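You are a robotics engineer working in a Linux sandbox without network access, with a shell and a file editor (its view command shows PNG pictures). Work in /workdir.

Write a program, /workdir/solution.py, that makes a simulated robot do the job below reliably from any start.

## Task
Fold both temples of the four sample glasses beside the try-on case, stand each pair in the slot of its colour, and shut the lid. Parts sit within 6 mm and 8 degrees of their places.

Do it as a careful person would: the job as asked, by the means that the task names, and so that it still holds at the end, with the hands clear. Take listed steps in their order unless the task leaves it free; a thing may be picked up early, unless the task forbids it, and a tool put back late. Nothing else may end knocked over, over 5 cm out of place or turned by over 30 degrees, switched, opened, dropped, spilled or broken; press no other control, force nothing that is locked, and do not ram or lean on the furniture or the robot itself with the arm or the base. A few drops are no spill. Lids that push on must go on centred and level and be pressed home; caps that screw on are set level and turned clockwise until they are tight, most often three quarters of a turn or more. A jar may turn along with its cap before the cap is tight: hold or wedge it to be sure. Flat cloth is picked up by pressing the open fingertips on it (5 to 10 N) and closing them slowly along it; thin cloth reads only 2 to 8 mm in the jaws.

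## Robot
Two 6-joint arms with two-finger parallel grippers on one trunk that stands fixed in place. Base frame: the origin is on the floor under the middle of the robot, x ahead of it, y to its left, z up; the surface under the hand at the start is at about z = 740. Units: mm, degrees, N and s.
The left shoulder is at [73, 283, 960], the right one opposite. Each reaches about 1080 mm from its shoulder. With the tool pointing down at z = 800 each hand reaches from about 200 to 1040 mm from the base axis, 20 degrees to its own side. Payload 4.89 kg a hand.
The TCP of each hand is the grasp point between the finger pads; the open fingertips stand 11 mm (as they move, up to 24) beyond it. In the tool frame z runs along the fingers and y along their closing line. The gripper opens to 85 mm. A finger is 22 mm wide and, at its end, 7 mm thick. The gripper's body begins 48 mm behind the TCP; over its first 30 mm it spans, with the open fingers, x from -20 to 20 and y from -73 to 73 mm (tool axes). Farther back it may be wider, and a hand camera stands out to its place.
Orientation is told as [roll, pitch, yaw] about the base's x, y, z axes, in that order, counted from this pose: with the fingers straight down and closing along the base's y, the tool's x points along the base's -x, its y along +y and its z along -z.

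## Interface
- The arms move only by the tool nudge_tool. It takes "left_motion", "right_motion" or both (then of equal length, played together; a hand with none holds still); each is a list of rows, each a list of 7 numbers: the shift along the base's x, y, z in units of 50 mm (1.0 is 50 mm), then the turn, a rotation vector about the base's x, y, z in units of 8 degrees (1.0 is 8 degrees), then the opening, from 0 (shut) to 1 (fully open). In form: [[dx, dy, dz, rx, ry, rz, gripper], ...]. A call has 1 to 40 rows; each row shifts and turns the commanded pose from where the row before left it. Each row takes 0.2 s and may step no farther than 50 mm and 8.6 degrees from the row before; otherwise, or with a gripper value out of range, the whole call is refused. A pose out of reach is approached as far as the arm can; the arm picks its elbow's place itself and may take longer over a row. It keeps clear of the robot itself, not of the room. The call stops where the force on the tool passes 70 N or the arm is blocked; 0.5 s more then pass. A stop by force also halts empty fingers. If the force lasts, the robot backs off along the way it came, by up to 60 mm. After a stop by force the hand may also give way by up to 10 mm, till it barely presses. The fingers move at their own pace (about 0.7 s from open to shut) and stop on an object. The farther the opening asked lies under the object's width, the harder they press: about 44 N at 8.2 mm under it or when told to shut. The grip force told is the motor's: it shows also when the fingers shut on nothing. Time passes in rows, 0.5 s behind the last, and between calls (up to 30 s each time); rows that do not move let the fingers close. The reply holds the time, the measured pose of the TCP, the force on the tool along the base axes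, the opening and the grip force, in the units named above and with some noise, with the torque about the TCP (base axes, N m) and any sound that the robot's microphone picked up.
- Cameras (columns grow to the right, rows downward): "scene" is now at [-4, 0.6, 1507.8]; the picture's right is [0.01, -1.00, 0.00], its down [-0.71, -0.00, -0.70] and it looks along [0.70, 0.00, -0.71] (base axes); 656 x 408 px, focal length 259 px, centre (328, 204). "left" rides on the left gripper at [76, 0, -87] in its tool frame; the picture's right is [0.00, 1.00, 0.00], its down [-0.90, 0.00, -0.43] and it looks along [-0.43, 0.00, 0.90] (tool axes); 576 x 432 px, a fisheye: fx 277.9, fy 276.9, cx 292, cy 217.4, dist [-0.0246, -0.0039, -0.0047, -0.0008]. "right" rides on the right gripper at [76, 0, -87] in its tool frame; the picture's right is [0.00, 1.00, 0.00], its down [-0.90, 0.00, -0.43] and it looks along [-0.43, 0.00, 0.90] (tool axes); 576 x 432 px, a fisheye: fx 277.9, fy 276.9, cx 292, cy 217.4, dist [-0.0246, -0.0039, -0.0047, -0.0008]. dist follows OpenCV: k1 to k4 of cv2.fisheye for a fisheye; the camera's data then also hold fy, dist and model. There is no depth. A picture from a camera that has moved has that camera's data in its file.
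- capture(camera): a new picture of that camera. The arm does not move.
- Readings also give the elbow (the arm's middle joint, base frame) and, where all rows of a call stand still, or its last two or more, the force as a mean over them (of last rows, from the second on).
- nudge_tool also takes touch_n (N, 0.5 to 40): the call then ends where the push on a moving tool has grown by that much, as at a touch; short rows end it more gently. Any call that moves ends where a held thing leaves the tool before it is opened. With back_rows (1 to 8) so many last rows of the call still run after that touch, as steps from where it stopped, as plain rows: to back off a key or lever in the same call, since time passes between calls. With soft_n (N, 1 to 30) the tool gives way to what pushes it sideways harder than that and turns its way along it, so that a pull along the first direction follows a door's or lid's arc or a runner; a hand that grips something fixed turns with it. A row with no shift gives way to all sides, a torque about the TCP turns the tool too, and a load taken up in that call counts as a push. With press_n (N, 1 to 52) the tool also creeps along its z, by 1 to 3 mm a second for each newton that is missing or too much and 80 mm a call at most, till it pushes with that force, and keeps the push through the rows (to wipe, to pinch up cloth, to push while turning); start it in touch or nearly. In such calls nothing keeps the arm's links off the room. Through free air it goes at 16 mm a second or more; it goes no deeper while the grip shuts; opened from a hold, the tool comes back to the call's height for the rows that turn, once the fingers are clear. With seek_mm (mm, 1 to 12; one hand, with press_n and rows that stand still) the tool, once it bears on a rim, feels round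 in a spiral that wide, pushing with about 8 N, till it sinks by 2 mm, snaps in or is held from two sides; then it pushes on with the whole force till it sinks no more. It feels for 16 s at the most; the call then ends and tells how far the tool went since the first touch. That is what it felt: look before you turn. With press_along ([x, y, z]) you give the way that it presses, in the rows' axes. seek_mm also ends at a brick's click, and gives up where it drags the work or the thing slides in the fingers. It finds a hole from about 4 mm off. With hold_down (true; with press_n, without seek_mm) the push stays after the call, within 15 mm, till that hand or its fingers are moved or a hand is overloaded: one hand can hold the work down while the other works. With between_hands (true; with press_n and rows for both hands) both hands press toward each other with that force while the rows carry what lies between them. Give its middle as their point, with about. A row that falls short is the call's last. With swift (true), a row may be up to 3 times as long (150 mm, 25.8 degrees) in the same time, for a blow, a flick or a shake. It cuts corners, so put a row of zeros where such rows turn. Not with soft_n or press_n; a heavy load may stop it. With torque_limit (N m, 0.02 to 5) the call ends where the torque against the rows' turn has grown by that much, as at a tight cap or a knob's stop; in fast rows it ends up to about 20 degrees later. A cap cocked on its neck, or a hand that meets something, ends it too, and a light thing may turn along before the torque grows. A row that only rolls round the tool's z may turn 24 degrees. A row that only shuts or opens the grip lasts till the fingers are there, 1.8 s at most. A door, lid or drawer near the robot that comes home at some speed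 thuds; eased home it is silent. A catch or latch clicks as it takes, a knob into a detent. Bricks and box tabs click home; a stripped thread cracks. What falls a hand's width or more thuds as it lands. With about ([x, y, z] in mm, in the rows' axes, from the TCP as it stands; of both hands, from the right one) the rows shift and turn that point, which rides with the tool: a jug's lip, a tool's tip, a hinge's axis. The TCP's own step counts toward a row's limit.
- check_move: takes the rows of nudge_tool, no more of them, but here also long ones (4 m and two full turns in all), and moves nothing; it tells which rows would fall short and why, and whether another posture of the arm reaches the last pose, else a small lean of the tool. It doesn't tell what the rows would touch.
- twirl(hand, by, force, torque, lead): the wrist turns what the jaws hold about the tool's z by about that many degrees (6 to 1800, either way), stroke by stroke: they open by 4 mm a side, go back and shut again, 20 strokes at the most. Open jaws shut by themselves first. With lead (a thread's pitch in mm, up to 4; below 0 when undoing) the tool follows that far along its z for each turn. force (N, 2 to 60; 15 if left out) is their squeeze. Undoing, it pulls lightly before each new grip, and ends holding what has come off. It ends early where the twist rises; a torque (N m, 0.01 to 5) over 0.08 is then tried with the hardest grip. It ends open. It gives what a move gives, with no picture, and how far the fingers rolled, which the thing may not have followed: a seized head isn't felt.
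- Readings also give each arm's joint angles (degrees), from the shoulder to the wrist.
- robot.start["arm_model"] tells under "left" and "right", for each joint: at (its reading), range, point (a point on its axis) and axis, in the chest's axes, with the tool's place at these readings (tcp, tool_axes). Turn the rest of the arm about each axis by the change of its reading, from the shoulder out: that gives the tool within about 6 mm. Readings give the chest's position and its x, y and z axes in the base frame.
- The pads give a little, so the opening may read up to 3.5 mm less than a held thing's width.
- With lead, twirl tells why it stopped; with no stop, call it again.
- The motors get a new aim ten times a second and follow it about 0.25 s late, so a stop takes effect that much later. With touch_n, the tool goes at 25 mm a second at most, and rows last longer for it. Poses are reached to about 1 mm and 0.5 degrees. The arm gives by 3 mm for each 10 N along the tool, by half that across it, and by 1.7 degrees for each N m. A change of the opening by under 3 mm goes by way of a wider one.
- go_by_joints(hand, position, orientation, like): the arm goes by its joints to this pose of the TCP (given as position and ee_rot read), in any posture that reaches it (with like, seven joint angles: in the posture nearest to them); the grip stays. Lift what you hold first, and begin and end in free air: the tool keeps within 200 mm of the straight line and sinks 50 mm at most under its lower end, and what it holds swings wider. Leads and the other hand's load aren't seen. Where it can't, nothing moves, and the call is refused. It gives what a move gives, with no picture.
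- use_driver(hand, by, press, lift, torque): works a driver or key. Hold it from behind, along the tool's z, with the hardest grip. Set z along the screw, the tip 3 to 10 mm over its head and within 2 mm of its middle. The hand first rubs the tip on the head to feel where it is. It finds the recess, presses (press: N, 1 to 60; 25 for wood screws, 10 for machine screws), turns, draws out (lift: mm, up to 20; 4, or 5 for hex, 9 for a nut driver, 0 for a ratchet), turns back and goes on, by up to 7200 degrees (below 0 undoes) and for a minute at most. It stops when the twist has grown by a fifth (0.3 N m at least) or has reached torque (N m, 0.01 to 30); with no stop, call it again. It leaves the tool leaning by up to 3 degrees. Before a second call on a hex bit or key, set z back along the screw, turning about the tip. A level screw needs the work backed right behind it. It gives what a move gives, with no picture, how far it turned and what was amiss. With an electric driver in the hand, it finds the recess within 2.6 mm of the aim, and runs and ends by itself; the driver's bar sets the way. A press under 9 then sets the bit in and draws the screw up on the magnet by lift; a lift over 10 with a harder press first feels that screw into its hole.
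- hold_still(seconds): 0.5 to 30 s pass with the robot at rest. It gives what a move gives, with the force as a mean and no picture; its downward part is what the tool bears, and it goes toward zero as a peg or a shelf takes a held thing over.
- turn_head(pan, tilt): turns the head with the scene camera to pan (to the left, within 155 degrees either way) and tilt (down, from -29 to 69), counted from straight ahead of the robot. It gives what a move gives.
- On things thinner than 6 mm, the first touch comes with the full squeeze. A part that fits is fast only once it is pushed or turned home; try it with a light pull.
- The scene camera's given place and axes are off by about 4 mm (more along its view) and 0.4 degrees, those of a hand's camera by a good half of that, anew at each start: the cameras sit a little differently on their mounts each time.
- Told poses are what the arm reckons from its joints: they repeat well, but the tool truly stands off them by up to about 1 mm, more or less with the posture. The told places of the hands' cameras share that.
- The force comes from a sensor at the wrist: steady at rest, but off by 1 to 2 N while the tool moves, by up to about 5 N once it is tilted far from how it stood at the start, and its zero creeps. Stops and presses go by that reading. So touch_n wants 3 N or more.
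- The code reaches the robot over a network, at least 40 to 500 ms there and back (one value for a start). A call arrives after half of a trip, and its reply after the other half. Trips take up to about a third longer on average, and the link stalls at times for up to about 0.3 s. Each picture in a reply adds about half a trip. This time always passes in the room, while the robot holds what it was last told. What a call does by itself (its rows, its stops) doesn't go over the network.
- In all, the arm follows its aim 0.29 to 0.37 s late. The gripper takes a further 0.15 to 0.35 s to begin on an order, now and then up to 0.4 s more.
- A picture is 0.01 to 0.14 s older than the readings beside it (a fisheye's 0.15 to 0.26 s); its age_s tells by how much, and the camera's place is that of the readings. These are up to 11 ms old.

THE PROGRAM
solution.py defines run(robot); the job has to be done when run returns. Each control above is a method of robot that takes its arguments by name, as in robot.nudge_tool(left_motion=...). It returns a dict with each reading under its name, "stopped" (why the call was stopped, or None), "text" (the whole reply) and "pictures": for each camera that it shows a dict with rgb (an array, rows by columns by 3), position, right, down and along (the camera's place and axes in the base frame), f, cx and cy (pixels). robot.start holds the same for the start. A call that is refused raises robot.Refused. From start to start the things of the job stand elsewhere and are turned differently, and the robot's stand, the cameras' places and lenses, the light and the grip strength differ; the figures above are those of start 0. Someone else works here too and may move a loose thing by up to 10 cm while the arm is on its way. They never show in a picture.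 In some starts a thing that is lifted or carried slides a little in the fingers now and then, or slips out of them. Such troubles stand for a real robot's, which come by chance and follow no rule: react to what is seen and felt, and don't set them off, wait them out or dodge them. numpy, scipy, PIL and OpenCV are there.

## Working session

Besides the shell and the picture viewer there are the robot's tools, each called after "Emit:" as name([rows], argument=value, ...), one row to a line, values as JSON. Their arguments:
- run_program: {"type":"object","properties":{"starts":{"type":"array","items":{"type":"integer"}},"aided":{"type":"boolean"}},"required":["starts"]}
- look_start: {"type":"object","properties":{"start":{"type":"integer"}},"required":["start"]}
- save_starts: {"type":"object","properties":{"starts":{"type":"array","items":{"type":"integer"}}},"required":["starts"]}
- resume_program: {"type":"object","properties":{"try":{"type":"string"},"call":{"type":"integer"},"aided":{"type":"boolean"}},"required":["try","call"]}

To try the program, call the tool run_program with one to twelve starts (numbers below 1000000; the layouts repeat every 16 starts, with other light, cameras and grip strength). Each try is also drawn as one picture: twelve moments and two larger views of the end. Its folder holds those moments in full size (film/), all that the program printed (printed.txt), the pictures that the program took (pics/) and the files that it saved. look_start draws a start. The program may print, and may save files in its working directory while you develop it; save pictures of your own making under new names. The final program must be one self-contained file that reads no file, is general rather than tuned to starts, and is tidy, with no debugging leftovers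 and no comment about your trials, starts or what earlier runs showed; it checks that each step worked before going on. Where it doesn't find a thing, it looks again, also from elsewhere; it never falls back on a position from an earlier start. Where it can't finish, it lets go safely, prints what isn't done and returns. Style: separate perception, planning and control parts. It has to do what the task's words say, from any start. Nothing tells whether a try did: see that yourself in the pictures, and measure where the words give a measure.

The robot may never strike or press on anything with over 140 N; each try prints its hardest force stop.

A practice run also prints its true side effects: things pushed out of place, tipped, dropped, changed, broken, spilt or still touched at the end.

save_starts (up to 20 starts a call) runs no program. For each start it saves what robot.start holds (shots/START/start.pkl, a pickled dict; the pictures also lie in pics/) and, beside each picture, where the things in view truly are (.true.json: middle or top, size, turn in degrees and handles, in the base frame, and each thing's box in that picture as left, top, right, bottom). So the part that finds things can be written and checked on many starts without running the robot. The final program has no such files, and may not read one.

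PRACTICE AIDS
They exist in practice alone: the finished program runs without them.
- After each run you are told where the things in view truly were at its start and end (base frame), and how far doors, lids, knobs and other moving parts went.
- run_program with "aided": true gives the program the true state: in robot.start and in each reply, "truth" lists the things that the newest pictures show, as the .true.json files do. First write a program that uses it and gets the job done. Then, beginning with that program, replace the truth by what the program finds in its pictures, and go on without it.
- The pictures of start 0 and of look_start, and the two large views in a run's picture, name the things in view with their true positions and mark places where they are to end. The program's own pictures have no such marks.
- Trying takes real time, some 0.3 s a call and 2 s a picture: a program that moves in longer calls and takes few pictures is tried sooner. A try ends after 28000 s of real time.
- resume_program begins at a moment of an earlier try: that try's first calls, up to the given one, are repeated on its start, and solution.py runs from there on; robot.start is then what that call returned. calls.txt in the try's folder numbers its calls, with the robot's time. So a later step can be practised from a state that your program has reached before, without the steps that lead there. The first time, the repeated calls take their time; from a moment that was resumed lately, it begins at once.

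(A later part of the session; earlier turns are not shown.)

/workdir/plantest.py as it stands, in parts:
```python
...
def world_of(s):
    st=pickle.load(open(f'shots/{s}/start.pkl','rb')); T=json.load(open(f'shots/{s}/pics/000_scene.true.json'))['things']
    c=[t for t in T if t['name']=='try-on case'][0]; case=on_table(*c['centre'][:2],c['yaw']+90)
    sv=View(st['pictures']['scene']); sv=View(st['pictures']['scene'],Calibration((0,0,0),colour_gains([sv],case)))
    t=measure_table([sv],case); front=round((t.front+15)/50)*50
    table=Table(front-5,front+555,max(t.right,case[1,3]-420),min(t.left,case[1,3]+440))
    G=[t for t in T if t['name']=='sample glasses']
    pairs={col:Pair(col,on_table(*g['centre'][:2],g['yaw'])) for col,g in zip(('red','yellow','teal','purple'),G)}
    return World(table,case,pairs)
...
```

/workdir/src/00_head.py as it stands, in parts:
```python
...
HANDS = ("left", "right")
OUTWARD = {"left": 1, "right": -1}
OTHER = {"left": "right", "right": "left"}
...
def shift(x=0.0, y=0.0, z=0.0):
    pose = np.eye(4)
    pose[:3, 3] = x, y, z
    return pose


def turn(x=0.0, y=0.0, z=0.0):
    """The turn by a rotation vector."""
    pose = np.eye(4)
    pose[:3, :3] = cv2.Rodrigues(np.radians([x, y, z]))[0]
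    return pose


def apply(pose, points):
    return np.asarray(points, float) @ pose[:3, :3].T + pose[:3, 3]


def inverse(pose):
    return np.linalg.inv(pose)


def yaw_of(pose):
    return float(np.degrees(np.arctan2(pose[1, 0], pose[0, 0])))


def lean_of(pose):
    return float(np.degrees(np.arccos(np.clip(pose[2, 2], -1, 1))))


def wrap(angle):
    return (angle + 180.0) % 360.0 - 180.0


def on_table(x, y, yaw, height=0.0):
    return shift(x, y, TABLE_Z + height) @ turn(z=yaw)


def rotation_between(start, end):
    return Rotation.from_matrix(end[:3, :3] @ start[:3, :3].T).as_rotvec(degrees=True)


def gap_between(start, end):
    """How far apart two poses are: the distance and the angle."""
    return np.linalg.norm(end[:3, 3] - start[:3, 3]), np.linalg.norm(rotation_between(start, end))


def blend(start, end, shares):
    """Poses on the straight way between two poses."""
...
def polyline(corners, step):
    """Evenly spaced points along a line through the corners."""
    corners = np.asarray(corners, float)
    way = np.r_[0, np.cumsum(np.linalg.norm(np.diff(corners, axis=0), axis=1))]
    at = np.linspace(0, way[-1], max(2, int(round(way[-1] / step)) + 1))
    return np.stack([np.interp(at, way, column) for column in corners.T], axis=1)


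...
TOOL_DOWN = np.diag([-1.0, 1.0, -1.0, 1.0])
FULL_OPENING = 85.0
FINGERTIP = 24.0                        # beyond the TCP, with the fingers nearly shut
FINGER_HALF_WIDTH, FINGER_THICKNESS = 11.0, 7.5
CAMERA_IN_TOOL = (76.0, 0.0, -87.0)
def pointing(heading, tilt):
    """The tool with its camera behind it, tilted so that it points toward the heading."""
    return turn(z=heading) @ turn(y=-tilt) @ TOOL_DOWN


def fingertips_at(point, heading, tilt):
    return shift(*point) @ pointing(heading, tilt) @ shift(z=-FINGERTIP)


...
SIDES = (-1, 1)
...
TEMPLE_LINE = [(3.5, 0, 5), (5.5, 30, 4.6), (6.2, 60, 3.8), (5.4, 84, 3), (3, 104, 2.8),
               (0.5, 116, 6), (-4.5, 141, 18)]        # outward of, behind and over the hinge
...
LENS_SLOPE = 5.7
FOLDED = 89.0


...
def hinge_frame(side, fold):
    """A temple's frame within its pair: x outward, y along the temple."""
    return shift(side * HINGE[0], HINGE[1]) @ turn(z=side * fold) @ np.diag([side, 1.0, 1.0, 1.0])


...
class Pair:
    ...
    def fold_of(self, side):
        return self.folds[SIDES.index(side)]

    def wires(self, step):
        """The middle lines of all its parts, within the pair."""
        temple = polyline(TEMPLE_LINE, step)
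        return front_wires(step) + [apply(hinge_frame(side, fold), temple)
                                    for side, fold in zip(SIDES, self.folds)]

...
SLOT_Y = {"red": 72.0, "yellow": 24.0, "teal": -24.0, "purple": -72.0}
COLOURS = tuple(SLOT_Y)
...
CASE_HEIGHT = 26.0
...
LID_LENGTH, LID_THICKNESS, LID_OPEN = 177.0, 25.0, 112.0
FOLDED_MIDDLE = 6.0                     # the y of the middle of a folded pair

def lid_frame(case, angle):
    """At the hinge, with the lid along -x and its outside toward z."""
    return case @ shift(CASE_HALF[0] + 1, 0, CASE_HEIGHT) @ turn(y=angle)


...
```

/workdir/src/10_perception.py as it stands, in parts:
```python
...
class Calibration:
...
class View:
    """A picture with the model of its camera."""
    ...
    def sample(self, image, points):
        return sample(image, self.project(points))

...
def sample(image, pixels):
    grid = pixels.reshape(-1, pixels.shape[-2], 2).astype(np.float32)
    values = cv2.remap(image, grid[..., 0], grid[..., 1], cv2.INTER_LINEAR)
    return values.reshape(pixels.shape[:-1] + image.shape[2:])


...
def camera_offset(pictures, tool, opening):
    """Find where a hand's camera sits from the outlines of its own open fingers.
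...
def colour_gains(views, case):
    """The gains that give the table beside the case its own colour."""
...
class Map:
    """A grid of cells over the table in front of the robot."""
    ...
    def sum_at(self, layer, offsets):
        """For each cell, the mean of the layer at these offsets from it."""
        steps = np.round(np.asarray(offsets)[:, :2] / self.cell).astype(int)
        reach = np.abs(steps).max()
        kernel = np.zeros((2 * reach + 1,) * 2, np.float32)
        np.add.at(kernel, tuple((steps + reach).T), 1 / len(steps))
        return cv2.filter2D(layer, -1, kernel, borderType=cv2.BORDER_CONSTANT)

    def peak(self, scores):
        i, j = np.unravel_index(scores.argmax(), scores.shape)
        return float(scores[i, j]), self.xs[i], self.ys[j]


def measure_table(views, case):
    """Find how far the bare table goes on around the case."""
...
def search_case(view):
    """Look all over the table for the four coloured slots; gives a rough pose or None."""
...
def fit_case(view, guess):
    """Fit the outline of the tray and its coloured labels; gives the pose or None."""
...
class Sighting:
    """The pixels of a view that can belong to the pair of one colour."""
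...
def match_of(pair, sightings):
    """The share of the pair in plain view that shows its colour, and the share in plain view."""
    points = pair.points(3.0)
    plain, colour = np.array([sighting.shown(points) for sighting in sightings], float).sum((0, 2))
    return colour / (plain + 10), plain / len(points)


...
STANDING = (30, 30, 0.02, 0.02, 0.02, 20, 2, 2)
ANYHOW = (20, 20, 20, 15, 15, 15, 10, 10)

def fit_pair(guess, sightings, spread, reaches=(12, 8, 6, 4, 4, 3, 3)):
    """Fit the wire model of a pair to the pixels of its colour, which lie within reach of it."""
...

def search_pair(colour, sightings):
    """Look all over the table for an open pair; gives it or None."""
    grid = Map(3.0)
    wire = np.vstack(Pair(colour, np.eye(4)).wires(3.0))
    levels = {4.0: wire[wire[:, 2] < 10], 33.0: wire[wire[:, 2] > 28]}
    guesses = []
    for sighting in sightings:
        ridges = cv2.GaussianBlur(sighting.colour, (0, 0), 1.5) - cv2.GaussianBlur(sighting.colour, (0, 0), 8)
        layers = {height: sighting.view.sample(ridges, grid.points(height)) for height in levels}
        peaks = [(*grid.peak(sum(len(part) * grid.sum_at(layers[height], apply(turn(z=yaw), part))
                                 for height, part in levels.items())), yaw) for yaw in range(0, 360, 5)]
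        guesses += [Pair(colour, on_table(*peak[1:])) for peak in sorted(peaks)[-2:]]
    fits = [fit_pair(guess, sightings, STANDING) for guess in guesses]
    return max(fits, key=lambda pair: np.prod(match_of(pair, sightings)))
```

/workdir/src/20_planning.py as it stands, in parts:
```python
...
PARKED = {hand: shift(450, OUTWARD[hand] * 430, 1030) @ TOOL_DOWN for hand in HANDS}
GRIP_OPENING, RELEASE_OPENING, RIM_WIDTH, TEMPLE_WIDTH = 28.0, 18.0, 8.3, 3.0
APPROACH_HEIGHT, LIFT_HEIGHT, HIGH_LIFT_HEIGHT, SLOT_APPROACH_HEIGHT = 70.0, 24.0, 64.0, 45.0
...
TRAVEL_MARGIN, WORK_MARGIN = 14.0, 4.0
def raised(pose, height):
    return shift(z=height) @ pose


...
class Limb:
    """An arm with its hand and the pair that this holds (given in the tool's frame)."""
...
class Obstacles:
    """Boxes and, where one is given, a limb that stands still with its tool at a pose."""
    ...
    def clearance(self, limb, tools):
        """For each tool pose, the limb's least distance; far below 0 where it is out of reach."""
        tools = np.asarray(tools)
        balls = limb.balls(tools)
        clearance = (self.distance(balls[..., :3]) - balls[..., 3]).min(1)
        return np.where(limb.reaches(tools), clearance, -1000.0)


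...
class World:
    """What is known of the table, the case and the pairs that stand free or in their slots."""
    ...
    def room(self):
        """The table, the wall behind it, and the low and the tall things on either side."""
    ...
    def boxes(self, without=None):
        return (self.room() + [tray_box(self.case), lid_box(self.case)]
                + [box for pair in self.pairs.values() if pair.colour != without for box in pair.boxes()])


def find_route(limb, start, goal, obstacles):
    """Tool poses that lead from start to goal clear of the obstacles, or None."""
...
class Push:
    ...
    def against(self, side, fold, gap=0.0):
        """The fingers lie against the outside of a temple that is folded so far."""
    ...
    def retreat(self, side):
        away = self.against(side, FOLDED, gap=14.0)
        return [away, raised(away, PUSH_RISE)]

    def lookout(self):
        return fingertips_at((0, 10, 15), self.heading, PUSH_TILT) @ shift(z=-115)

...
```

```bash
cd /workdir && cat >> src/20_planning.py <<'E'


def survey_poses(case, hand):
    """High poses from which a hand's camera sees its side of the table: near and far."""
    x, y = case[0, 3], case[1, 3] + OUTWARD[hand] * 220
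    return [shift(min(x - 40, 720), y, 1010) @ TOOL_DOWN,
            shift(min(x + 200, 850), y, 1010) @ pointing(-OUTWARD[hand] * 20, 0)]


def side_views(case, y, hand):
    """Poses from which a hand's camera looks across the slots at a point over one; best first."""
    target = apply(case, (0, y, 45))
    for slant, distance in itertools.product((85, 65, 105, 45, -60, -85), (270, 320)):
        tool = pointing(yaw_of(case) - OUTWARD[hand] * slant, 30)
        seen_at = apply(tool, np.add(CAMERA_IN_TOOL, distance * np.array([-0.26, 0, 0.97])))
        yield shift(*(target - seen_at)) @ tool


def lid_stroke(case, y, tilt):
    """Shut fingers dip behind the top edge of the lid and draw it over till it falls."""
    def hooked(angle, gap=0.0):
        edge = apply(lid_frame(case, angle), (-LID_LENGTH, y, LID_THICKNESS))
        return shift(*edge) @ pointing(yaw_of(case), tilt) @ shift(-FINGER_HALF_WIDTH - gap, 0, 16 - FINGERTIP)

    behind = hooked(LID_OPEN, gap=14)
    return [raised(behind, 45), behind] + [hooked(angle) for angle in np.arange(LID_OPEN, 44, -4)]


def plan_lid(world):
    """The hand and the stroke that shut the lid, or None."""
    hands = sorted(HANDS, key=lambda hand: -OUTWARD[hand] * world.case[1, 3])
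    for tilt, hand, y in itertools.product((10, 20, 30, 40), hands, (45, -45, 80, -80)):
        stroke = lid_stroke(world.case, OUTWARD[hand] * y, tilt)
        if Obstacles(world.room()).clearance(Limb(hand), stroke).min() > TRAVEL_MARGIN:
            return hand, stroke
    return None
E
cat > src/30_control.py <<'E'


# ======================================================================================
# Control
# ======================================================================================

ROW_SHIFT, ROW_TURN, ROWS_PER_CALL = 50.0, 8.0, 40

# Paces, as the longest shift and turn of one row.
FREE, LADEN, NEAR, CREEP = (40.0, 8.0), (18.0, 5.0), (8.0, 3.0), (0.5, 1.0)


class Trouble(Exception):
    """A step didn't work out."""


class Arms:
    """Moves the hands along poses, works the grippers and takes the pictures."""

    def __init__(self, robot):
        self.robot, self.readings = robot, robot.start
        self.asked_opening = dict.fromkeys(HANDS, FULL_OPENING)
        self.calibrations = dict.fromkeys((*HANDS, "scene"), Calibration())

    def tool(self, hand):
        roll, pitch, yaw = self.readings[f"{hand}_ee_rot"]
        return shift(*self.readings[f"{hand}_position"]) @ turn(z=yaw) @ turn(y=pitch) @ turn(x=roll) @ TOOL_DOWN

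    def opening(self, hand):
        return self.readings[f"{hand}_opening"]

    def send(self, hand, poses, pace, **options):
        """Go through the poses; gives the reason if the hand was stopped on the way."""
        rows, here = [], self.tool(hand)
        for pose in poses:
            count = max(1, int(np.ceil(max(np.divide(gap_between(here, pose), pace)))))
            step = np.r_[(pose - here)[:3, 3] / ROW_SHIFT, rotation_between(here, pose) / ROW_TURN] / count
            rows += [[*step.tolist(), self.asked_opening[hand] / FULL_OPENING]] * count
            here = pose
        for first in range(0, len(rows), ROWS_PER_CALL):
            try:
                self.readings = self.robot.nudge_tool(**{f"{hand}_motion": rows[first:first + ROWS_PER_CALL]},
                                                      **options)
            except self.robot.Refused as refusal:
                raise Trouble(f"a move of the {hand} hand was refused: {refusal}") from refusal
            if self.readings["stopped"]:
                return self.readings["stopped"]
        return None

    def move(self, hand, poses, pace):
        """Go through the poses, coming to rest at each."""
        stopped = self.send(hand, [pose for pose in poses for _ in range(2)], pace)
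        distance, angle = gap_between(self.tool(hand), poses[-1])
        if stopped or distance > 6 or angle > 4:
            raise Trouble(f"the {hand} hand didn't arrive: {stopped or 'it fell short'}")

    def feel(self, hand, poses, pace, force):
        """Go through the poses till the hand meets this force; tells whether it did."""
        return bool(self.send(hand, poses, pace, touch_n=force))

    def set_fingers(self, hand, opening):
        if opening != self.asked_opening[hand]:
            self.asked_opening[hand] = opening
            self.send(hand, [self.tool(hand)] * 2, NEAR)

    def capture(self, camera):
        return self.robot.capture(camera=camera)["pictures"][camera]

    def look(self, camera):
        return View(self.capture(camera), self.calibrations[camera])
E
python3 - <<'E'
p='/workdir/src/10_perception.py'; s=open(p).read()
i=s.index("def search_pair(")
s=s[:i]+'''def search_folds(pair, sightings):
    """The pair with each temple at the angle at which the most of it shows its colour."""
    temple = polyline(TEMPLE_LINE, 3.0)

    def support(side, fold):
        points = apply(pair.pose @ hinge_frame(side, fold), temple)
        plain, colour = np.array([sighting.shown(points) for sighting in sightings], float).sum((0, 2))
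        return 2 * colour - plain - 0.03 * abs(fold - pair.fold_of(side))

    angles = np.linspace(0, FOLDED, 45)
    return replace(pair, folds=tuple(max(angles, key=lambda fold: support(side, fold)) for side in SIDES))


def search_pair(like, sightings):
    """Look all over the table for a standing pair that is folded like this one."""
    grid = Map(3.0)
    wire = np.vstack(like.wires(3.0))
    levels = {4.0: wire[wire[:, 2] < 10], 33.0: wire[wire[:, 2] > 28]}
    guesses = []
    for sighting in sightings:
        ridges = cv2.GaussianBlur(sighting.colour, (0, 0), 1.5) - cv2.GaussianBlur(sighting.colour, (0, 0), 8)
        layers = {height: sighting.view.sample(ridges, grid.points(height)) for height in levels}
        peaks = [(*grid.peak(sum(len(part) * grid.sum_at(layers[height], apply(turn(z=yaw), part))
                                 for height, part in levels.items())), yaw) for yaw in range(0, 360, 5)]
        guesses += sorted(peaks)[-2:]
    fits = [fit_pair(replace(like, pose=on_table(*guess[1:])), sightings, STANDING)
            for guess in sorted(guesses)[-5:]]
    return max(fits, key=lambda pair: score_of(pair, sightings))


def score_of(pair, sightings):
    """From 0 to 1: how surely the pair is there."""
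    shown, in_view = match_of(pair, sightings)
    return shown * min(in_view / 0.7, 1)


def locate_pair(guess, views, case):
    """Find a pair that stands on the table, at its last place or anywhere else; or give None."""
    sightings = [Sighting(view, guess.colour, case) for view in views]
    pair = fit_pair(guess, sightings, STANDING)
    if score_of(pair, sightings) < 0.75:
        pair = max(pair, search_pair(guess, sightings), key=lambda found: score_of(found, sightings))
    return pair if score_of(pair, sightings) > 0.55 else None
'''
s=s.replace("ANYHOW = (20, 20, 20, 15, 15, 15, 10, 10)","HELD = (8, 2, 8, 3, 10, 2, 4, 4)\nANYHOW = (20, 20, 20, 15, 15, 15, 10, 10)")
open(p,'w').write(s)
E
cat > src/40_job.py <<'E'


# ======================================================================================
# The job
# ======================================================================================

ROUNDS = 14


class Job:
    def __init__(self, robot):
        self.arms = Arms(robot)
        self.world = None
        self.stored = set()
        self.lid_is_shut = False
        self.holder = None              # the hand that holds a pair
        self.held = None                # that pair, in the frame of its tool

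    def run(self):
        self.first_survey()
        for _ in range(ROUNDS):
            try:
                if self.stored == set(COLOURS):
                    self.shut_lid()
                    return
                self.handle_next_pair()
            except Trouble as trouble:
                print(f"Trying again: {trouble}.")
                self.let_go()
            if self.stored != set(COLOURS):
                self.survey()

    # ---- Looking

    def first_survey(self):
        """Find the case, calibrate the hands' cameras and find everything else with them."""
        arms = self.arms
        case = search_case(View(arms.robot.start["pictures"]["scene"]))
        views = []
        for hand in HANDS:
            pictures = [arms.robot.start["pictures"][hand]]
            for pose in survey_poses(case, hand)[::-1]:
                arms.move(hand, [pose], FREE)
                pictures.append(arms.capture(hand))
            offset = camera_offset(pictures, arms.tool(hand), arms.opening(hand)) or Calibration.offset
            gains = colour_gains([View(picture) for picture in pictures[1:]], case)
            arms.calibrations[hand] = Calibration(offset, gains)
            views += [View(picture, arms.calibrations[hand]) for picture in pictures[1:]]
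        self.world = World(measure_table(views, case), case, {})
        self.update_case(views[1::2])
        self.update_pairs(views)

    def survey(self):
        """Look the table over again, from farther out too if a pair is missing."""
        views = []
        for far in (0, 1):
            for hand in HANDS:
                self.travel(hand, survey_poses(self.world.case, hand)[far], FULL_OPENING)
                views.append(self.arms.look(hand))
            if not far:
                self.update_case(views)
            if self.update_pairs(views):
                return

    def update_case(self, views):
        fits = [fit for fit in (fit_case(view, self.world.case) for view in views) if fit is not None]
        if not fits:
            raise Trouble("the case isn't to be seen")
        self.world.case = blend(fits[0], fits[-1], [0.5])[0]

    def update_pairs(self, views):
        """Locate the pairs that aren't stored yet; tells whether all were found."""
        pairs, missing = self.world.pairs, False
        for colour in set(COLOURS) - self.stored:
            found = locate_pair(pairs.get(colour, Pair(colour, on_table(0, 0, 0))), views, self.world.case)
            if found:
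                pairs[colour] = found
            missing |= not found
        return not missing

    def held_pair(self):
        return replace(self.held, pose=self.arms.tool(self.holder) @ self.held.pose)

    def measure_held(self, views):
        """Measure how the held pair lies in the fingers and how far it is folded."""
        pair = self.held_pair()
        sightings = [Sighting(view, pair.colour, self.world.case) for view in views]
        pair = fit_pair(search_folds(fit_pair(pair, sightings, HELD), sightings), sightings, HELD, (6, 4, 3, 3))
        if score_of(pair, sightings) < 0.55:
            raise Trouble(f"the {pair.colour} pair doesn't lie in the fingers as it should")
        self.held = replace(pair, pose=inverse(self.arms.tool(self.holder)) @ pair.pose)

    # ---- Moving

    def limb(self, hand):
        return Limb(hand, self.arms.opening(hand), self.held if hand == self.holder else None)

    def obstacles(self, hand):
        other = OTHER[hand]
        return Obstacles(self.world.boxes(without=self.held.colour if self.held else None),
                         self.limb(other), self.arms.tool(other))

    def travel(self, hand, goal, opening=None):
        """Take a hand to a pose by a clear route; an empty one sets its fingers at the start or end."""
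        if opening is not None and opening < self.arms.opening(hand):
            self.arms.set_fingers(hand, opening)
        route = find_route(self.limb(hand), self.arms.tool(hand), goal, self.obstacles(hand))
        if not route:
            raise Trouble(f"there is no clear way for the {hand} hand")
        self.arms.move(hand, route, LADEN if hand == self.holder else FREE)
        if opening is not None:
            self.arms.set_fingers(hand, opening)

    def carry_to(self, pose):
        """Bring the held pair to a pose."""
        self.travel(self.holder, pose @ inverse(self.held.pose))
        self.check_hold()

    def check_hold(self):
        if self.arms.opening(self.holder) < 1.0:
            raise Trouble(f"the {self.held.colour} pair isn't in the fingers")

    def release(self):
        """Open the fingers a little and draw them up."""
        hand, pair = self.holder, self.held_pair()
        self.world.pairs[pair.colour] = pair
        self.holder = self.held = None
        self.arms.set_fingers(hand, RELEASE_OPENING)
        self.arms.move(hand, [raised(self.arms.tool(hand), 45)], NEAR)

    def let_go(self):
        if self.holder:
            self.release()

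    # ---- The pairs

    def handle_next_pair(self):
        """Store the nearest pair that can be stored, or else fetch one out of a tight place."""
        waiting = sorted((pair for pair in self.world.pairs.values() if pair.colour not in self.stored),
                         key=lambda pair: pair.pose[0, 3])
        for planner, pair in itertools.product((plan_storing, plan_shifting), waiting):
            plan = planner(self.world, pair)
            if plan:
                break
        else:
            raise Trouble("no pair is within reach")
        self.travel(OTHER[plan.hand], PARKED[OTHER[plan.hand]], 0.0)
        self.pick(pair, plan.hand, plan.grip)
        self.carry_to(plan.station)
        if plan.push:
            self.fold(plan)
            self.store(plan.grip)
        else:
            self.set_down()

    def pick(self, pair, hand, grip):
        arms = self.arms
        self.travel(hand, raised(pair.pose @ grip.tool, APPROACH_HEIGHT), GRIP_OPENING)
        seen = locate_pair(pair, [arms.look(hand)], self.world.case)
        if not seen or np.any(np.greater(gap_between(pair.pose, seen.pose), (10, 6))):
            raise Trouble(f"the {pair.colour} pair is no longer where it was")
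        tool = seen.pose @ grip.tool
        arms.move(hand, [raised(tool, 40)], NEAR)
        if arms.feel(hand, [tool], NEAR, 5.0) and arms.tool(hand)[2, 3] > tool[2, 3] + 2:
            arms.move(hand, [raised(tool, APPROACH_HEIGHT)], NEAR)
            raise Trouble(f"the fingers met something over the {pair.colour} pair")
        arms.set_fingers(hand, 0.0)
        self.holder, self.held = hand, replace(seen, pose=inverse(grip.tool))
        if abs(arms.opening(hand) - grip.width) > 2.2:
            raise Trouble(f"the fingers missed the {pair.colour} pair")
        arms.move(hand, [raised(tool, LIFT_HEIGHT)], NEAR)
        self.check_hold()

    def set_down(self):
        """Stand the held pair on the table under it."""
        pose = self.held_pair().pose
        self.arms.feel(self.holder, [on_table(*pose[:2, 3], yaw_of(pose), -1) @ inverse(self.held.pose)], NEAR, 3.0)
        self.release()

    def fold(self, plan):
        """Push the temples home with the other hand, the one far from the grip first."""
        pusher, push = OTHER[self.holder], plan.push
        far = -int(np.sign(plan.grip.tool[0, 3]))
        for _ in range(6):
            self.travel(pusher, plan.station @ push.lookout())
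            self.measure_held([self.arms.look(hand) for hand in HANDS])
            self.carry_to(plan.station)
            inner = max(SIDES, key=lambda side: self.held.fold_of(side) + 2 * (side == far))
            if min(self.held.folds) > 81:
                self.travel(pusher, PARKED[pusher])
                return
            if self.held.fold_of(inner) < 85 and self.held.fold_of(-inner) < 30:
                self.push_temple(pusher, push, inner, FOLDED)
            else:
                self.push_temple(pusher, push, -inner, FOLDED_OVER)
        raise Trouble(f"the temples of the {self.held.colour} pair don't fold")

    def push_temple(self, pusher, push, side, home):
        arms, pose = self.arms, self.held_pair().pose
        stroke = pose @ np.array(push.stroke(side, min(self.held.fold_of(side), home - 4), home - 4))
        self.travel(pusher, stroke[0])
        if not arms.feel(pusher, stroke[1:], NEAR, 5.0):
            arms.feel(pusher, [pose @ push.against(side, home, gap=-2.0)], CREEP, 3.0)
            self.held = self.held.folded(side, home)
        away = shift(*-10 * np.sign(stroke[-1] - stroke[-2])[:3, 3]) @ arms.tool(pusher)
        arms.move(pusher, list(pose @ np.array(push.retreat(side))), NEAR)
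        self.check_hold()

    def watch_slot(self, hand, y):
        """Bring a hand to where its camera looks across the slots."""
        for pose in side_views(self.world.case, y, hand):
            if self.obstacles(hand).clearance(self.limb(hand), [pose, raised(pose, 40)]).min() > TRAVEL_MARGIN:
                return self.travel(hand, pose)
        raise Trouble(f"the {hand} hand can't look into the case")

    def store(self, grip):
        """Lower the folded pair into its slot, watched from the side by the other hand."""
        arms, hand, watcher, colour = self.arms, self.holder, OTHER[self.holder], self.held.colour
        self.carry_to(raised(grip.seat(self.world.case, colour), SLOT_APPROACH_HEIGHT))
        self.watch_slot(watcher, SLOT_Y[colour])
        for _ in range(4):
            self.update_case([arms.look(hand)])
            self.measure_held([arms.look(watcher)])
            seat = grip.seat(self.world.case, colour)
            over, entered, seated = (pose @ inverse(self.held.pose) for pose in (
                raised(seat, SLOT_APPROACH_HEIGHT), raised(seat, 12), raised(seat @ shift(y=2), -3)))
            arms.move(hand, [raised(over, -15)], NEAR)
            if not arms.feel(hand, [entered], NEAR, 4.0):
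                arms.feel(hand, [seated], (1.5, 1), 3.0)
            self.check_hold()
            if self.held_pair().pose[2, 3] < seat[2, 3] + 4:
                break
            arms.move(hand, [over], NEAR)
        else:
            raise Trouble(f"the {colour} pair doesn't go into its slot")
        self.release()
        self.stored.add(colour)
        arms.look(watcher)

    # ---- The lid

    def shut_lid(self):
        arms = self.arms
        hand, stroke = plan_lid(self.world)
        self.travel(OTHER[hand], PARKED[OTHER[hand]], 0.0)
        self.travel(hand, stroke[0], 0.0)
        arms.feel(hand, stroke[1:], NEAR, 12.0)
        arms.move(hand, [raised(arms.tool(hand), 30)], NEAR)
        top = fingertips_at(apply(self.world.case, (-50, 0, CASE_HEIGHT + LID_THICKNESS)), yaw_of(self.world.case), 0)
        arms.move(hand, [raised(top, 110)], LADEN)
        arms.look(hand)
        arms.move(hand, [raised(top, 15)], LADEN)
        arms.feel(hand, [raised(top, -5)], (1.5, 1), 8.0)
        self.lid_is_shut = arms.tool(hand)[2, 3] < top[2, 3] + 4
        arms.move(hand, [raised(top, 200)], LADEN)


def run(robot):
    Job(robot).run()
E
python3 - <<'E'
p='/workdir/src/00_head.py'; s=open(p).read()
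s=s.replace("FOLDED = 89.0\n","FOLDED, FOLDED_OVER = 89.0, 85.2        # a temple that lies on the front; one that lies on the other\n")
s=s.replace('''    def wires(self, step):''','''    def folded(self, side, fold):
        return replace(self, folds=tuple(fold if each == side else self.fold_of(each) for each in SIDES))

    def wires(self, step):''')
s=s.replace("FOLDED_MIDDLE = 6.0 ","FOLDED_MIDDLE = 6.5 ")
open(p,'w').write(s)
p='/workdir/src/40_job.py'; s=open(p).read()
s=s.replace("        away = shift(*-10 * np.sign(stroke[-1] - stroke[-2])[:3, 3]) @ arms.tool(pusher)\n","")
open(p,'w').write(s)
E
cat > dev/log.py <<'E'


# ---------------- development logging ----------------
import pickle, time, traceback, functools
LOG=open('log.txt','w'); TRUTH={}; DEV={'n':0,'clock':0,'calls':0}
def log(*a): LOG.write(f"[{DEV['clock']:.0f}s c{DEV['calls']}] "+' '.join(str(x) for x in a)+'\n'); LOG.flush()
def r1(x): return np.round(np.asarray(x,float),1).tolist()
def pstr(p): return f"{r1(p.pose[:3,3])} yaw {yaw_of(p.pose):.1f} lean {lean_of(p.pose):.1f} folds {r1(p.folds)}"
def truth_of(p):
    T=TRUTH.get('t') or []
    G=[t for t in T if t['name']=='sample glasses']
    if not G: return ''
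    c=apply(p.pose,(0,0,18.5)); g=min(G,key=lambda t:np.linalg.norm(t['centre']-c))
    d=(np.array(g['centre'])-c)@p.pose[:3,:3]
    f={t['name'].split()[1]:t['now'] for t in T if t['name'].startswith(p.colour) and 'temple' in t['name']}
    return f"| true d {r1(d)} dyaw {wrap(g['yaw']-yaw_of(p.pose)):.1f} tilt {g['tilt']} folds {f.get('left')} {f.get('right')}"
def case_truth(c):
    G=[t for t in TRUTH.get('t') or [] if t['name']=='try-on case']
    return f"| true d {r1((np.array(G[0]['centre'])-c[:3,3])@c[:3,:2])} dyaw {wrap(G[0]['yaw']+90-yaw_of(c)):.1f}" if G else ''
class Spy:
    def __init__(s,r): s.r=r; s.start=r.start; s.Refused=r.Refused; TRUTH['t']=r.start.get('truth')
    def __getattr__(s,k):
        f=getattr(s.r,k)
        def g(**a):
            r=f(**a); DEV['calls']+=1; DEV['clock']=r.get('clock',DEV['clock'])
            if r.get('truth') is not None: TRUTH['t']=r['truth']
            if k=='capture':
                job=DEV['job']
                pickle.dump(dict(picture=r['pictures'][a['camera']],camera=a['camera'],truth=r.get('truth'),readings={k:v for k,v in job.arms.readings.items() if k not in('pictures','text','truth')},
                    cal=(job.arms.calibrations[a['camera']].offset,job.arms.calibrations[a['camera']].gains),case=job.world.case if job.world else None,holder=job.holder,
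                    held=(job.held.colour,job.held_pair().pose,job.held.folds) if job.held else None,pairs={c:(p.pose,p.folds) for c,p in job.world.pairs.items()} if job.world else {}),open(f"cap{DEV['calls']:03d}.pkl",'wb'))
            elif k=='nudge_tool':
                h='left' if 'left_motion' in a else 'right'
                heard=r['text'].split('heard')[1][:60].strip() if 'heard' in r['text'] else ''
                if r['stopped'] or heard or 'touch_n' in a: log('   .',h,r[h+'_position'],'F',r[h+'_wrist_force'],'o',r[h+'_opening'],'touch' if 'touch_n' in a else '',(r['stopped'] or '')[:150],heard)
            return r
        return g
def hook(cls,name,after=None,before=None):
    f=getattr(cls,name)
    def g(s,*a,**k):
        if before: before(s,*a,**k)
        r=f(s,*a,**k)
        if after: after(s,r,*a,**k)
        return r
    setattr(cls,name,g)
def wrapf(name,after):
    f=globals()[name]
    def g(*a,**k):
        t=time.process_time(); r=f(*a,**k); after(r,time.process_time()-t,*a,**k); return r
    globals()[name]=g
hook(Job,'__init__',lambda s,r,*a:DEV.update(job=s))
hook(Job,'first_survey',lambda s,r:log('table',r1(s.world.table),{h:(r1(c.offset),np.round(c.gains,2).tolist()) for h,c in s.arms.calibrations.items() if h!='scene'}))
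hook(Job,'update_case',lambda s,r,*a:log('case',r1(s.world.case[:2,3]),round(yaw_of(s.world.case),1),case_truth(s.world.case)))
hook(Job,'measure_held',lambda s,r,*a:log('held',pstr(s.held_pair()),truth_of(s.held_pair())))
hook(Job,'pick',lambda s,r,*a:log('picked, opening',s.arms.opening(s.holder)))
hook(Job,'release',before=lambda s,*a:log('release',pstr(s.held_pair())))
wrapf('locate_pair',lambda r,t,g,V,c:log('locate',g.colour,r and pstr(r),r and r1(100*np.array(match_of(r,[Sighting(v,g.colour,c) for v in V]))),r and truth_of(r),f'{t:.1f}s'))
for n in('plan_storing','plan_shifting'):
    wrapf(n,lambda p,t,w,pair,n=n:log(n,pair.colour,p and f"{p.hand} grip {r1(p.grip.tool[:3,3])} st {r1(p.station[:3,3])} yaw {yaw_of(p.station):.0f} push {p.push and p.push.heading} cost {p.cost:.0f}",f'{t:.1f}s'))
_print=print
def print(*a): _print(*a); log('PRINT',*a)
_run=run
def run(robot):
    try: _run(Spy(robot))
    except Exception: log(traceback.format_exc()); _print(traceback.format_exc()[-600:])
    j=DEV['job']; log('END',j.stored,j.lid_is_shut,f'cpu {time.process_time():.0f}')
E
cat > build.sh <<'E'
#!/bin/bash
cd /workdir; cat src/*.py > solution.py
[ "$1" = dev ] && cat dev/log.py >> solution.py
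[ -n "$2" ] && cat "$2" >> solution.py
python3 -m py_compile solution.py && wc -l solution.py
E
chmod +x build.sh; ./build.sh dev
```

```text
1445 solution.py
```

Emit:
run_program(starts=[0], aided=true)

```text
start 0: the program ran to its end; ended at 612 s after 241 calls; force stops 0; side effects: none; picture: runs/008_start0/film.png
truly, at the start (base frame, mm): try-on case middle [791.0, 64.0, 753.0], turned -79.0 degrees; sample glasses middle [876.0, -120.0, 758.0], turned 166.0 degrees; sample glasses middle [686.0, 278.0, 758.0], turned 19.0 degrees; sample glasses middle [655.0, -142.0, 758.0], turned 142.0 degrees; sample glasses middle [888.0, 237.0, 758.0], turned 7.0 degrees; yellow left temple middle [597.0, 322.0, 747.0], turned to 0.0 degrees (shut 0.0, open 89.0); yellow right temple middle [729.0, 369.0, 747.0], turned to 0.0 degrees (shut 0.0, open 89.0); thumb nut middle [627.0, 485.0, 747.0], turned -90.0 degrees; teal right temple middle [555.0, -155.0, 747.0], turned to 0.0 degrees (shut 0.0, open 89.0); teal left temple middle [665.0, -242.0, 747.0], turned to 0.0 degrees (shut 0.0, open 89.0); purple left temple middle [810.0, 300.0, 747.0], turned to 0.0 degrees (shut 0.0, open 89.0); telescope bridge middle [664.0, 565.0, 753.0], turned -90.0 degrees; eye shade middle [797.0, 500.0, 747.0], turned -90.0 degrees; edging block middle [613.0, -400.0, 756.0], turned -90.0 degrees; edging block middle [658.0, -400.0, 756.0], turned -90.0 degrees; red right temple middle [790.0, -172.0, 747.0], turned to 0.0 degrees (shut 0.0, open 89.0)
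truly, at the end (base frame, mm): try-on case middle [791.0, 64.0, 753.0], turned -79.0 degrees; try-on case lid middle [790.0, 64.0, 787.0], turned to -0.0 degrees (shut 0.0, open 112.0); edging block middle [613.0, -400.0, 756.0], turned -90.0 degrees; tinted blank middle [628.0, -477.0, 764.0], turned -55.0 degrees; edging block middle [703.0, -400.0, 756.0], turned -90.0 degrees; tinted blank middle [713.0, -477.0, 764.0], turned -115.0 degrees; job ticket middle [745.0, -412.0, 773.0], turned -90.0 degrees; blank board middle [723.0, -443.0, 750.0], turned -90.0 degrees; tinted blank middle [798.0, -477.0, 764.0], turned -30.0 degrees; job ticket middle [815.0, -412.0, 773.0], turned -90.0 degrees
truly, parts that move: yellow left temple turns from 0 (shut) to 89 (open) degrees: 0 at the start, 0 to 89 on the way, 89 at the end; yellow right temple turns from 0 (shut) to 89 (open) degrees: 0 at the start, 0 to 85.2 on the way, 85.2 at the end; teal right temple turns from 0 (shut) to 89 (open) degrees: 0 at the start, 0 to 89 on the way, 89 at the end; teal left temple turns from 0 (shut) to 89 (open) degrees: 0 at the start, 0 to 85.2 on the way, 85.2 at the end; purple left temple turns from 0 (shut) to 89 (open) degrees: 0 at the start, 0 to 85.3 on the way, 85.2 at the end; red right temple turns from 0 (shut) to 89 (open) degrees: 0 at the start, 0 to 85.2 on the way, 85.2 at the end; try-on case lid turns from 0 (shut) to 112 (open) degrees: 112 at the start, -0 to 112 on the way, -0 at the end; purple right temple turns from 0 (shut) to 89 (open) degrees: 0 at the start, 0 to 89 on the way, 89 at the end
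Trying again: there is no clear way for the right hand.
Trying again: the yellow pair isn't in the fingers.
```

```bash
cd /workdir && cut -c1-230 runs/008_start0/log.txt
```

```text
[12s c8] case [790.9, 62.3] 10.5 | true d [0.4, 1.7] dyaw 0.5
[12s c8] locate red [875.9, -121.1, 740.0] yaw 166.2 lean 0.0 folds [-1.1, 0.6] [97.8, 400.0] | true d [0.1, -1.1, -0.5] dyaw -0.2 tilt 0 folds 0.0 0.0 6.7s
[12s c8] locate yellow [685.8, 275.7, 740.0] yaw 19.4 lean 0.0 folds [0.4, -0.3] [91.1, 356.0] | true d [0.9, 2.1, -0.5] dyaw -0.4 tilt 0 folds 0.0 0.0 6.7s
[12s c8] locate teal [654.1, -143.9, 740.0] yaw 141.6 lean 0.0 folds [-0.4, -0.2] [93.7, 315.3] | true d [0.5, -2.0, -0.5] dyaw 0.4 tilt 0 folds 0.0 0.0 6.5s
[12s c8] locate purple [887.2, 234.9, 740.0] yaw 6.6 lean 0.0 folds [0.6, -0.3] [91.2, 365.3] | true d [1.0, 2.0, -0.5] dyaw 0.4 tilt 0 folds 0.0 0.0 6.7s
[12s c8] table [550.0, 1105.0, -345.0, 450.0] {'left': ([-0.8, 1.2, 1.5], [1.08, 1.0, 0.92]), 'right': ([-0.6, 0.8, 3.5], [1.01, 1.0, 0.94])}
[12s c8] plan_storing teal right grip [-41.4, -1.3, 49.3] st [720.0, -150.0, 764.0] yaw 90 push 230 cost 320 0.5s
[52s c13] locate teal [656.3, -140.1, 740.0] yaw 141.0 lean 0.0 folds [-0.3, -1.1] [91.5, 98.6] | true d [-0.1, 2.3, -0.5] dyaw 1.0 tilt 0 folds 0.0 0.0 0.2s
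[57s c15]    . right [689.5, -164.5, 788.3] F [0.2, -0.4, 0.1] o 28.4 touch  
[61s c17] picked, opening 7.6
[68s c21] held [719.9, -152.9, 764.8] yaw 89.5 lean 2.6 folds [0.8, 0.7] | true d [1.7, 1.7, -0.4] dyaw 0.5 tilt 0 folds 0.3 0.3
[80s c24]    . left [681.6, -146.9, 778.3] F [1.1, -0.5, 0.8] o 0.0 touch  
[84s c25]    . left [686.9, -150.1, 778.2] F [-1.1, 0.8, 1.0] o 0.0 touch  
[89s c29] held [721.1, -149.5, 763.8] yaw 89.4 lean 2.6 folds [0.4, 89.7] | true d [1.4, 1.3, -0.2] dyaw 0.6 tilt 5 folds 0.3 89.0
[101s c32]    . left [678.9, -147.0, 778.4] F [1.5, -0.5, 0.3] o 0.0 touch  
[105s c33]    . left [683.2, -145.3, 779.6] F [-0.5, -1.6, -0.4] o 0.0 touch  
[109s c37] held [722.2, -151.6, 763.1] yaw 89.1 lean 2.9 folds [85.7, 89.8] | true d [2.7, 1.2, 1.5] dyaw 0.9 tilt 3 folds 85.2 89.0
[124s c42] case [791.0, 63.7] 10.6 | true d [0.0, 0.3] dyaw 0.4
[124s c43] held [795.6, 34.5, 794.5] yaw 10.1 lean 2.4 folds [85.2, 91.0] | true d [1.3, -1.3, -3.0] dyaw 0.9 tilt 1 folds 85.2 89.0
[129s c45]    . right [759.7, 20.3, 801.4] F [0.3, -0.7, 0.1] o 7.6 touch  
[131s c46]    . right [759.6, 21.1, 794.0] F [0.7, -0.1, 0.6] o 7.6 touch stopped in row 8 (right hand): the force on the tool changed by as much as was asked; the commanded pose now lies on the row's line, as far along as t 
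[131s c46] release [796.1, 34.8, 748.2] yaw 10.6 lean 0.1 folds [85.2, 91.0]
[146s c55] case [790.7, 62.0] 10.6 | true d [0.7, 1.9] dyaw 0.4
[146s c55] locate red [875.3, -121.0, 740.0] yaw 166.1 lean 0.0 folds [-1.5, 1.1] [94.0, 171.8] | true d [-0.5, -1.1, -0.5] dyaw -0.1 tilt 0 folds 0.0 0.0 0.2s
[146s c55] locate yellow [686.0, 275.3, 740.0] yaw 19.0 lean 0.0 folds [-0.1, -0.2] [93.5, 188.0] | true d [0.9, 2.5, -0.5] dyaw -0.0 tilt 0 folds 0.0 0.0 0.2s
[146s c55] locate purple [886.7, 234.3, 740.0] yaw 6.5 lean 0.0 folds [1.1, -0.5] [92.2, 184.3] | true d [1.6, 2.6, -0.5] dyaw 0.5 tilt 0 folds 0.0 None 0.2s
[146s c55] plan_storing yellow left grip [41.4, -1.3, 49.3] st [720.0, 250.0, 764.0] yaw 90 push 310 cost 289 0.8s
[161s c60] locate yellow [683.6, 276.6, 740.0] yaw 19.9 lean 0.0 folds [-1.2, -0.4] [92.6, 98.1] | true d [2.7, 0.5, -0.5] dyaw -0.9 tilt 0 folds 0.0 0.0 0.2s
[166s c62]    . left [723.2, 289.8, 789.7] F [-0.5, 0.9, 0.2] o 28.1 touch  
[170s c64] picked, opening 7.6
[178s c68] held [719.7, 251.2, 765.5] yaw 89.5 lean 0.9 folds [1.2, -0.6] | true d [0.8, -0.0, -2.0] dyaw -0.5 tilt 0 folds 0.0 0.0
[191s c71]    . right [681.0, 246.6, 777.7] F [-0.3, -1.2, 0.2] o 0.0 touch  
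[194s c72]    . right [686.7, 250.0, 779.0] F [-1.2, -0.5, 0.0] o 0.0 touch  
[199s c76] held [718.5, 248.6, 765.8] yaw 88.0 lean 2.3 folds [89.5, 0.7] | true d [2.9, -1.3, -4.1] dyaw 1.0 tilt 2 folds 89.0 0.0
[202s c77] PRINT Trying again: there is no clear way for the right hand.
[202s c77] release [719.9, 250.2, 764.5] yaw 90.1 lean 0.3 folds [89.5, 0.7]
[217s c85] case [790.6, 62.2] 10.6 | true d [0.7, 1.7] dyaw 0.4
[217s c85] locate red [875.4, -120.9, 740.0] yaw 166.2 lean 0.0 folds [-1.2, 1.0] [97.0, 200.0] | true d [-0.4, -1.0, -0.5] dyaw -0.2 tilt 0 folds 0.0 0.0 0.2s
[217s c85] locate yellow [725.5, 251.5, 740.0] yaw 93.4 lean 0.0 folds [89.1, -0.1] [90.2, 197.2] | true d [2.5, 0.4, -0.5] dyaw -0.4 tilt 0 folds 89.0 0.4 3.3s
[217s c85] locate purple [886.9, 234.5, 740.0] yaw 6.4 lean 0.0 folds [1.0, -0.3] [93.8, 184.3] | true d [1.4, 2.3, -0.5] dyaw 0.6 tilt 0 folds 0.0 None 0.1s
[217s c85] plan_storing yellow left grip [41.4, -1.3, 49.3] st [720.0, 250.0, 764.0] yaw 90 push 310 cost 242 0.4s
[233s c90] locate yellow [724.4, 251.9, 740.0] yaw 93.6 lean 0.0 folds [89.1, 0.7] [90.6, 100.0] | true d [2.1, -0.7, -0.5] dyaw -0.6 tilt 0 folds 89.0 0.4 0.2s
[238s c92]    . left [723.1, 292.7, 789.7] F [0.7, -0.1, 1.0] o 28.4 touch  
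[242s c94] picked, opening 7.6
[243s c95] PRINT Trying again: the yellow pair isn't in the fingers.
[243s c95] release [720.2, 249.6, 765.0] yaw 89.7 lean 0.1 folds [89.1, 0.7]
[258s c103] case [790.7, 62.3] 10.6 | true d [0.6, 1.6] dyaw 0.4
[258s c103] locate red [875.3, -120.9, 740.0] yaw 166.4 lean 0.0 folds [-1.4, 1.0] [97.4, 200.0] | true d [-0.5, -1.0, -0.5] dyaw -0.4 tilt 0 folds 0.0 0.0 0.2s
[258s c103] locate yellow [717.9, 252.1, 740.0] yaw 93.1 lean 0.0 folds [89.1, 0.1] [90.4, 196.8] | true d [2.0, 0.8, -0.5] dyaw -0.1 tilt 0 folds 89.0 0.8 4.0s
[258s c103] locate purple [886.9, 234.5, 740.0] yaw 6.5 lean 0.0 folds [1.0, -0.5] [93.8, 187.0] | true d [1.4, 2.3, -0.5] dyaw 0.5 tilt 0 folds 0.0 None 0.2s
[258s c103] plan_storing yellow left grip [41.4, -1.3, 49.3] st [720.0, 250.0, 764.0] yaw 90 push 310 cost 241 0.5s
[275s c108] locate yellow [716.9, 252.7, 740.0] yaw 93.2 lean 0.0 folds [89.1, 1.0] [90.8, 100.0] | true d [1.3, -0.2, -0.5] dyaw -0.2 tilt 0 folds 89.0 0.8 0.2s
[280s c110]    . left [715.9, 294.9, 788.8] F [0.7, 0.0, 1.0] o 28.1 touch  
[284s c112] picked, opening 7.6
[290s c116] held [717.7, 248.4, 767.9] yaw 87.7 lean 2.7 folds [89.4, 1.6] | true d [2.1, -0.7, -3.3] dyaw 1.3 tilt 0 folds 88.9 1.0
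[302s c119]    . right [677.7, 247.1, 778.4] F [-0.5, -0.9, -0.2] o 0.0 touch  
[306s c120]    . right [683.2, 244.4, 778.1] F [-0.3, -0.7, -0.3] o 0.0 touch  
[310s c124] held [720.2, 250.2, 763.7] yaw 90.5 lean 1.1 folds [89.6, 85.3] | true d [2.1, -0.9, -4.2] dyaw 0.5 tilt 3 folds 89.0 85.2
[328s c129] case [791.5, 63.3] 10.5 | true d [-0.4, 0.8] dyaw 0.5
[328s c130] held [784.7, 94.5, 787.9] yaw -167.8 lean 1.7 folds [85.1, 84.8] | true d [2.2, -0.1, -1.5] dyaw -1.2 tilt 2 folds 89.0 85.1
[332s c132]    . left [743.3, 86.7, 804.0] F [0.4, -0.1, -0.1] o 7.6 touch  
[335s c133]    . left [743.1, 84.5, 794.6] F [0.9, -0.1, 0.9] o 7.6 touch stopped in row 9 (left hand): the force on the tool changed by as much as was asked; the commanded pose now lies on the row's line, as far along as th 
[335s c133] release [786.0, 90.9, 747.1] yaw -169.7 lean 0.1 folds [85.1, 84.8]
[350s c142] case [790.7, 62.3] 10.5 | true d [0.6, 1.6] dyaw 0.5
[350s c142] locate red [875.4, -120.8, 740.0] yaw 166.2 lean 0.0 folds [-1.2, 1.0] [97.1, 200.0] | true d [-0.4, -1.0, -0.5] dyaw -0.2 tilt 0 folds 0.0 0.0 0.2s
[350s c142] locate purple [886.8, 234.7, 740.0] yaw 6.6 lean 0.0 folds [1.1, -0.5] [95.1, 183.3] | true d [1.4, 2.2, -0.5] dyaw 0.4 tilt 0 folds 0.0 None 0.2s
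[350s c142] plan_storing red left grip [41.4, -1.3, 49.3] st [695.0, -75.0, 764.0] yaw 165 push 310 cost 423 1.5s
[364s c147] locate red [876.4, -120.4, 740.0] yaw 166.1 lean 0.0 folds [-1.5, 0.4] [95.2, 100.0] | true d [0.5, -0.3, -0.5] dyaw -0.1 tilt 0 folds 0.0 0.0 0.2s
[369s c149]    . left [836.6, -108.9, 788.5] F [0.8, -0.3, 0.2] o 28.1 touch  
[373s c151] picked, opening 7.6
[380s c155] held [695.6, -76.0, 764.1] yaw 165.2 lean 1.7 folds [1.2, -1.2] | true d [1.6, 1.0, 0.3] dyaw -1.2 tilt 0 folds -0.0 0.0
[393s c158]    . right [688.1, -112.8, 777.3] F [-0.3, -0.8, -0.6] o 0.0 touch  
[396s c159]    . right [688.5, -107.8, 778.5] F [0.0, -2.2, 0.2] o 0.0 touch stopped in row 14 (right hand): the force on the tool changed by as much as was asked; the commanded pose now lies on the row's line, as far along as  
[401s c163] held [696.3, -76.1, 767.0] yaw 162.8 lean 2.7 folds [89.5, 0.4] | true d [2.8, -0.1, -2.4] dyaw 1.2 tilt 2 folds 89.0 0.0
[413s c166]    . right [686.3, -116.8, 777.5] F [-0.3, -0.7, 0.0] o 0.0 touch  
[417s c167]    . right [690.2, -111.4, 779.3] F [-0.4, -1.7, -0.4] o 0.0 touch stopped in row 15 (right hand): the force on the tool changed by as much as was asked; the commanded pose now lies on the row's line, as far along as  
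[422s c171] held [695.4, -74.3, 764.9] yaw 165.9 lean 1.4 folds [89.5, 85.1] | true d [3.0, -0.6, -3.5] dyaw 1.1 tilt 4 folds 89.0 85.2
[438s c176] case [791.8, 63.4] 10.6 | true d [-0.7, 0.8] dyaw 0.4
[438s c177] held [776.5, 139.0, 787.2] yaw -167.9 lean 3.1 folds [84.2, 85.5] | true d [1.9, -0.6, -1.7] dyaw -1.1 tilt 3 folds 89.0 85.1
[442s c179]    . left [735.3, 132.3, 804.3] F [0.1, -0.5, -0.5] o 7.6 touch  
[445s c180]    . left [735.0, 130.9, 794.8] F [0.6, 0.0, 0.2] o 7.6 touch stopped in row 10 (left hand): the force on the tool changed by as much as was asked; the commanded pose now lies on the row's line, as far along as t 
[445s c180] release [777.6, 139.1, 747.7] yaw -169.2 lean 0.1 folds [84.2, 85.5]
[460s c189] case [791.0, 62.3] 10.6 | true d [0.3, 1.7] dyaw 0.4
[460s c189] locate purple [887.1, 234.5, 740.0] yaw 6.6 lean 0.0 folds [1.1, -0.6] [94.4, 183.8] | true d [1.2, 2.3, -0.5] dyaw 0.4 tilt 0 folds 0.0 None 0.2s
[460s c189] plan_storing purple left grip [-41.4, -1.3, 49.3] st [670.0, -100.0, 764.0] yaw -165 push 215 cost 664 3.7s
[475s c194] locate purple [888.7, 235.6, 740.0] yaw 6.0 lean 0.0 folds [-0.1, -0.3] [95.5, 100.0] | true d [-0.5, 1.4, -0.5] dyaw 1.0 tilt 0 folds 0.0 0.0 0.2s
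[480s c196]    . left [848.4, 229.6, 789.9] F [0.7, -0.5, 0.2] o 27.5 touch  
[483s c198] picked, opening 7.6
[504s c203] held [673.0, -100.4, 765.3] yaw -164.0 lean 2.5 folds [1.5, 0.4] | true d [0.4, -0.9, -0.7] dyaw -0.0 tilt 0 folds 0.0 0.1
[517s c206]    . right [676.2, -137.1, 777.7] F [0.7, -1.2, 0.1] o 0.0 touch  
[521s c207]    . right [676.1, -130.0, 779.5] F [0.2, -2.5, 0.9] o 0.0 touch  
[526s c211] held [668.8, -100.7, 765.7] yaw -163.7 lean 1.8 folds [1.9, 89.8] | true d [-1.1, -1.4, -2.2] dyaw -1.3 tilt 3 folds -0.0 89.0
[538s c214]    . right [676.8, -138.4, 779.1] F [0.7, -1.7, 0.0] o 0.0 touch  
[542s c215]    . right [673.3, -133.8, 778.1] F [0.7, -2.0, -0.3] o 0.0 touch stopped in row 13 (right hand): the force on the tool changed by as much as was asked; the commanded pose now lies on the row's line, as far along as  
[547s c219] held [672.6, -97.3, 761.9] yaw -166.8 lean 2.0 folds [86.2, 90.0] | true d [2.1, 0.3, -0.3] dyaw -0.2 tilt 3 folds 85.2 89.0
[565s c224] case [791.3, 63.9] 10.5 | true d [-0.3, 0.2] dyaw 0.5
[565s c225] held [812.0, -20.3, 790.3] yaw 9.3 lean 7.6 folds [82.0, 87.5] | true d [-2.7, 3.9, -3.1] dyaw 0.7 tilt 4 folds 85.1 89.0
[570s c227]    . left [764.0, -22.4, 804.6] F [1.0, -2.5, 0.1] o 7.6 touch  
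[572s c228]    . left [763.6, -21.3, 795.3] F [1.0, -1.3, 0.3] o 7.6 touch stopped in row 10 (left hand): the force on the tool changed by as much as was asked; the commanded pose now lies on the row's line, as far along as t 
[572s c228] release [805.8, -13.1, 748.0] yaw 10.3 lean 0.7 folds [82.0, 87.5]
[597s c235]    . left [773.6, 142.0, 925.2] F [0.5, -0.2, -0.1] o 0.0 touch  : click
[608s c240]    . left [742.2, 54.4, 816.2] F [0.1, 0.0, 1.2] o 0.0 touch stopped in row 14 (left hand): the force on the tool changed by as much as was asked; the commanded pose now lies on the row's line, as far along as t 
[612s c241] END {'teal', 'purple', 'yellow', 'red'} True cpu 61
```

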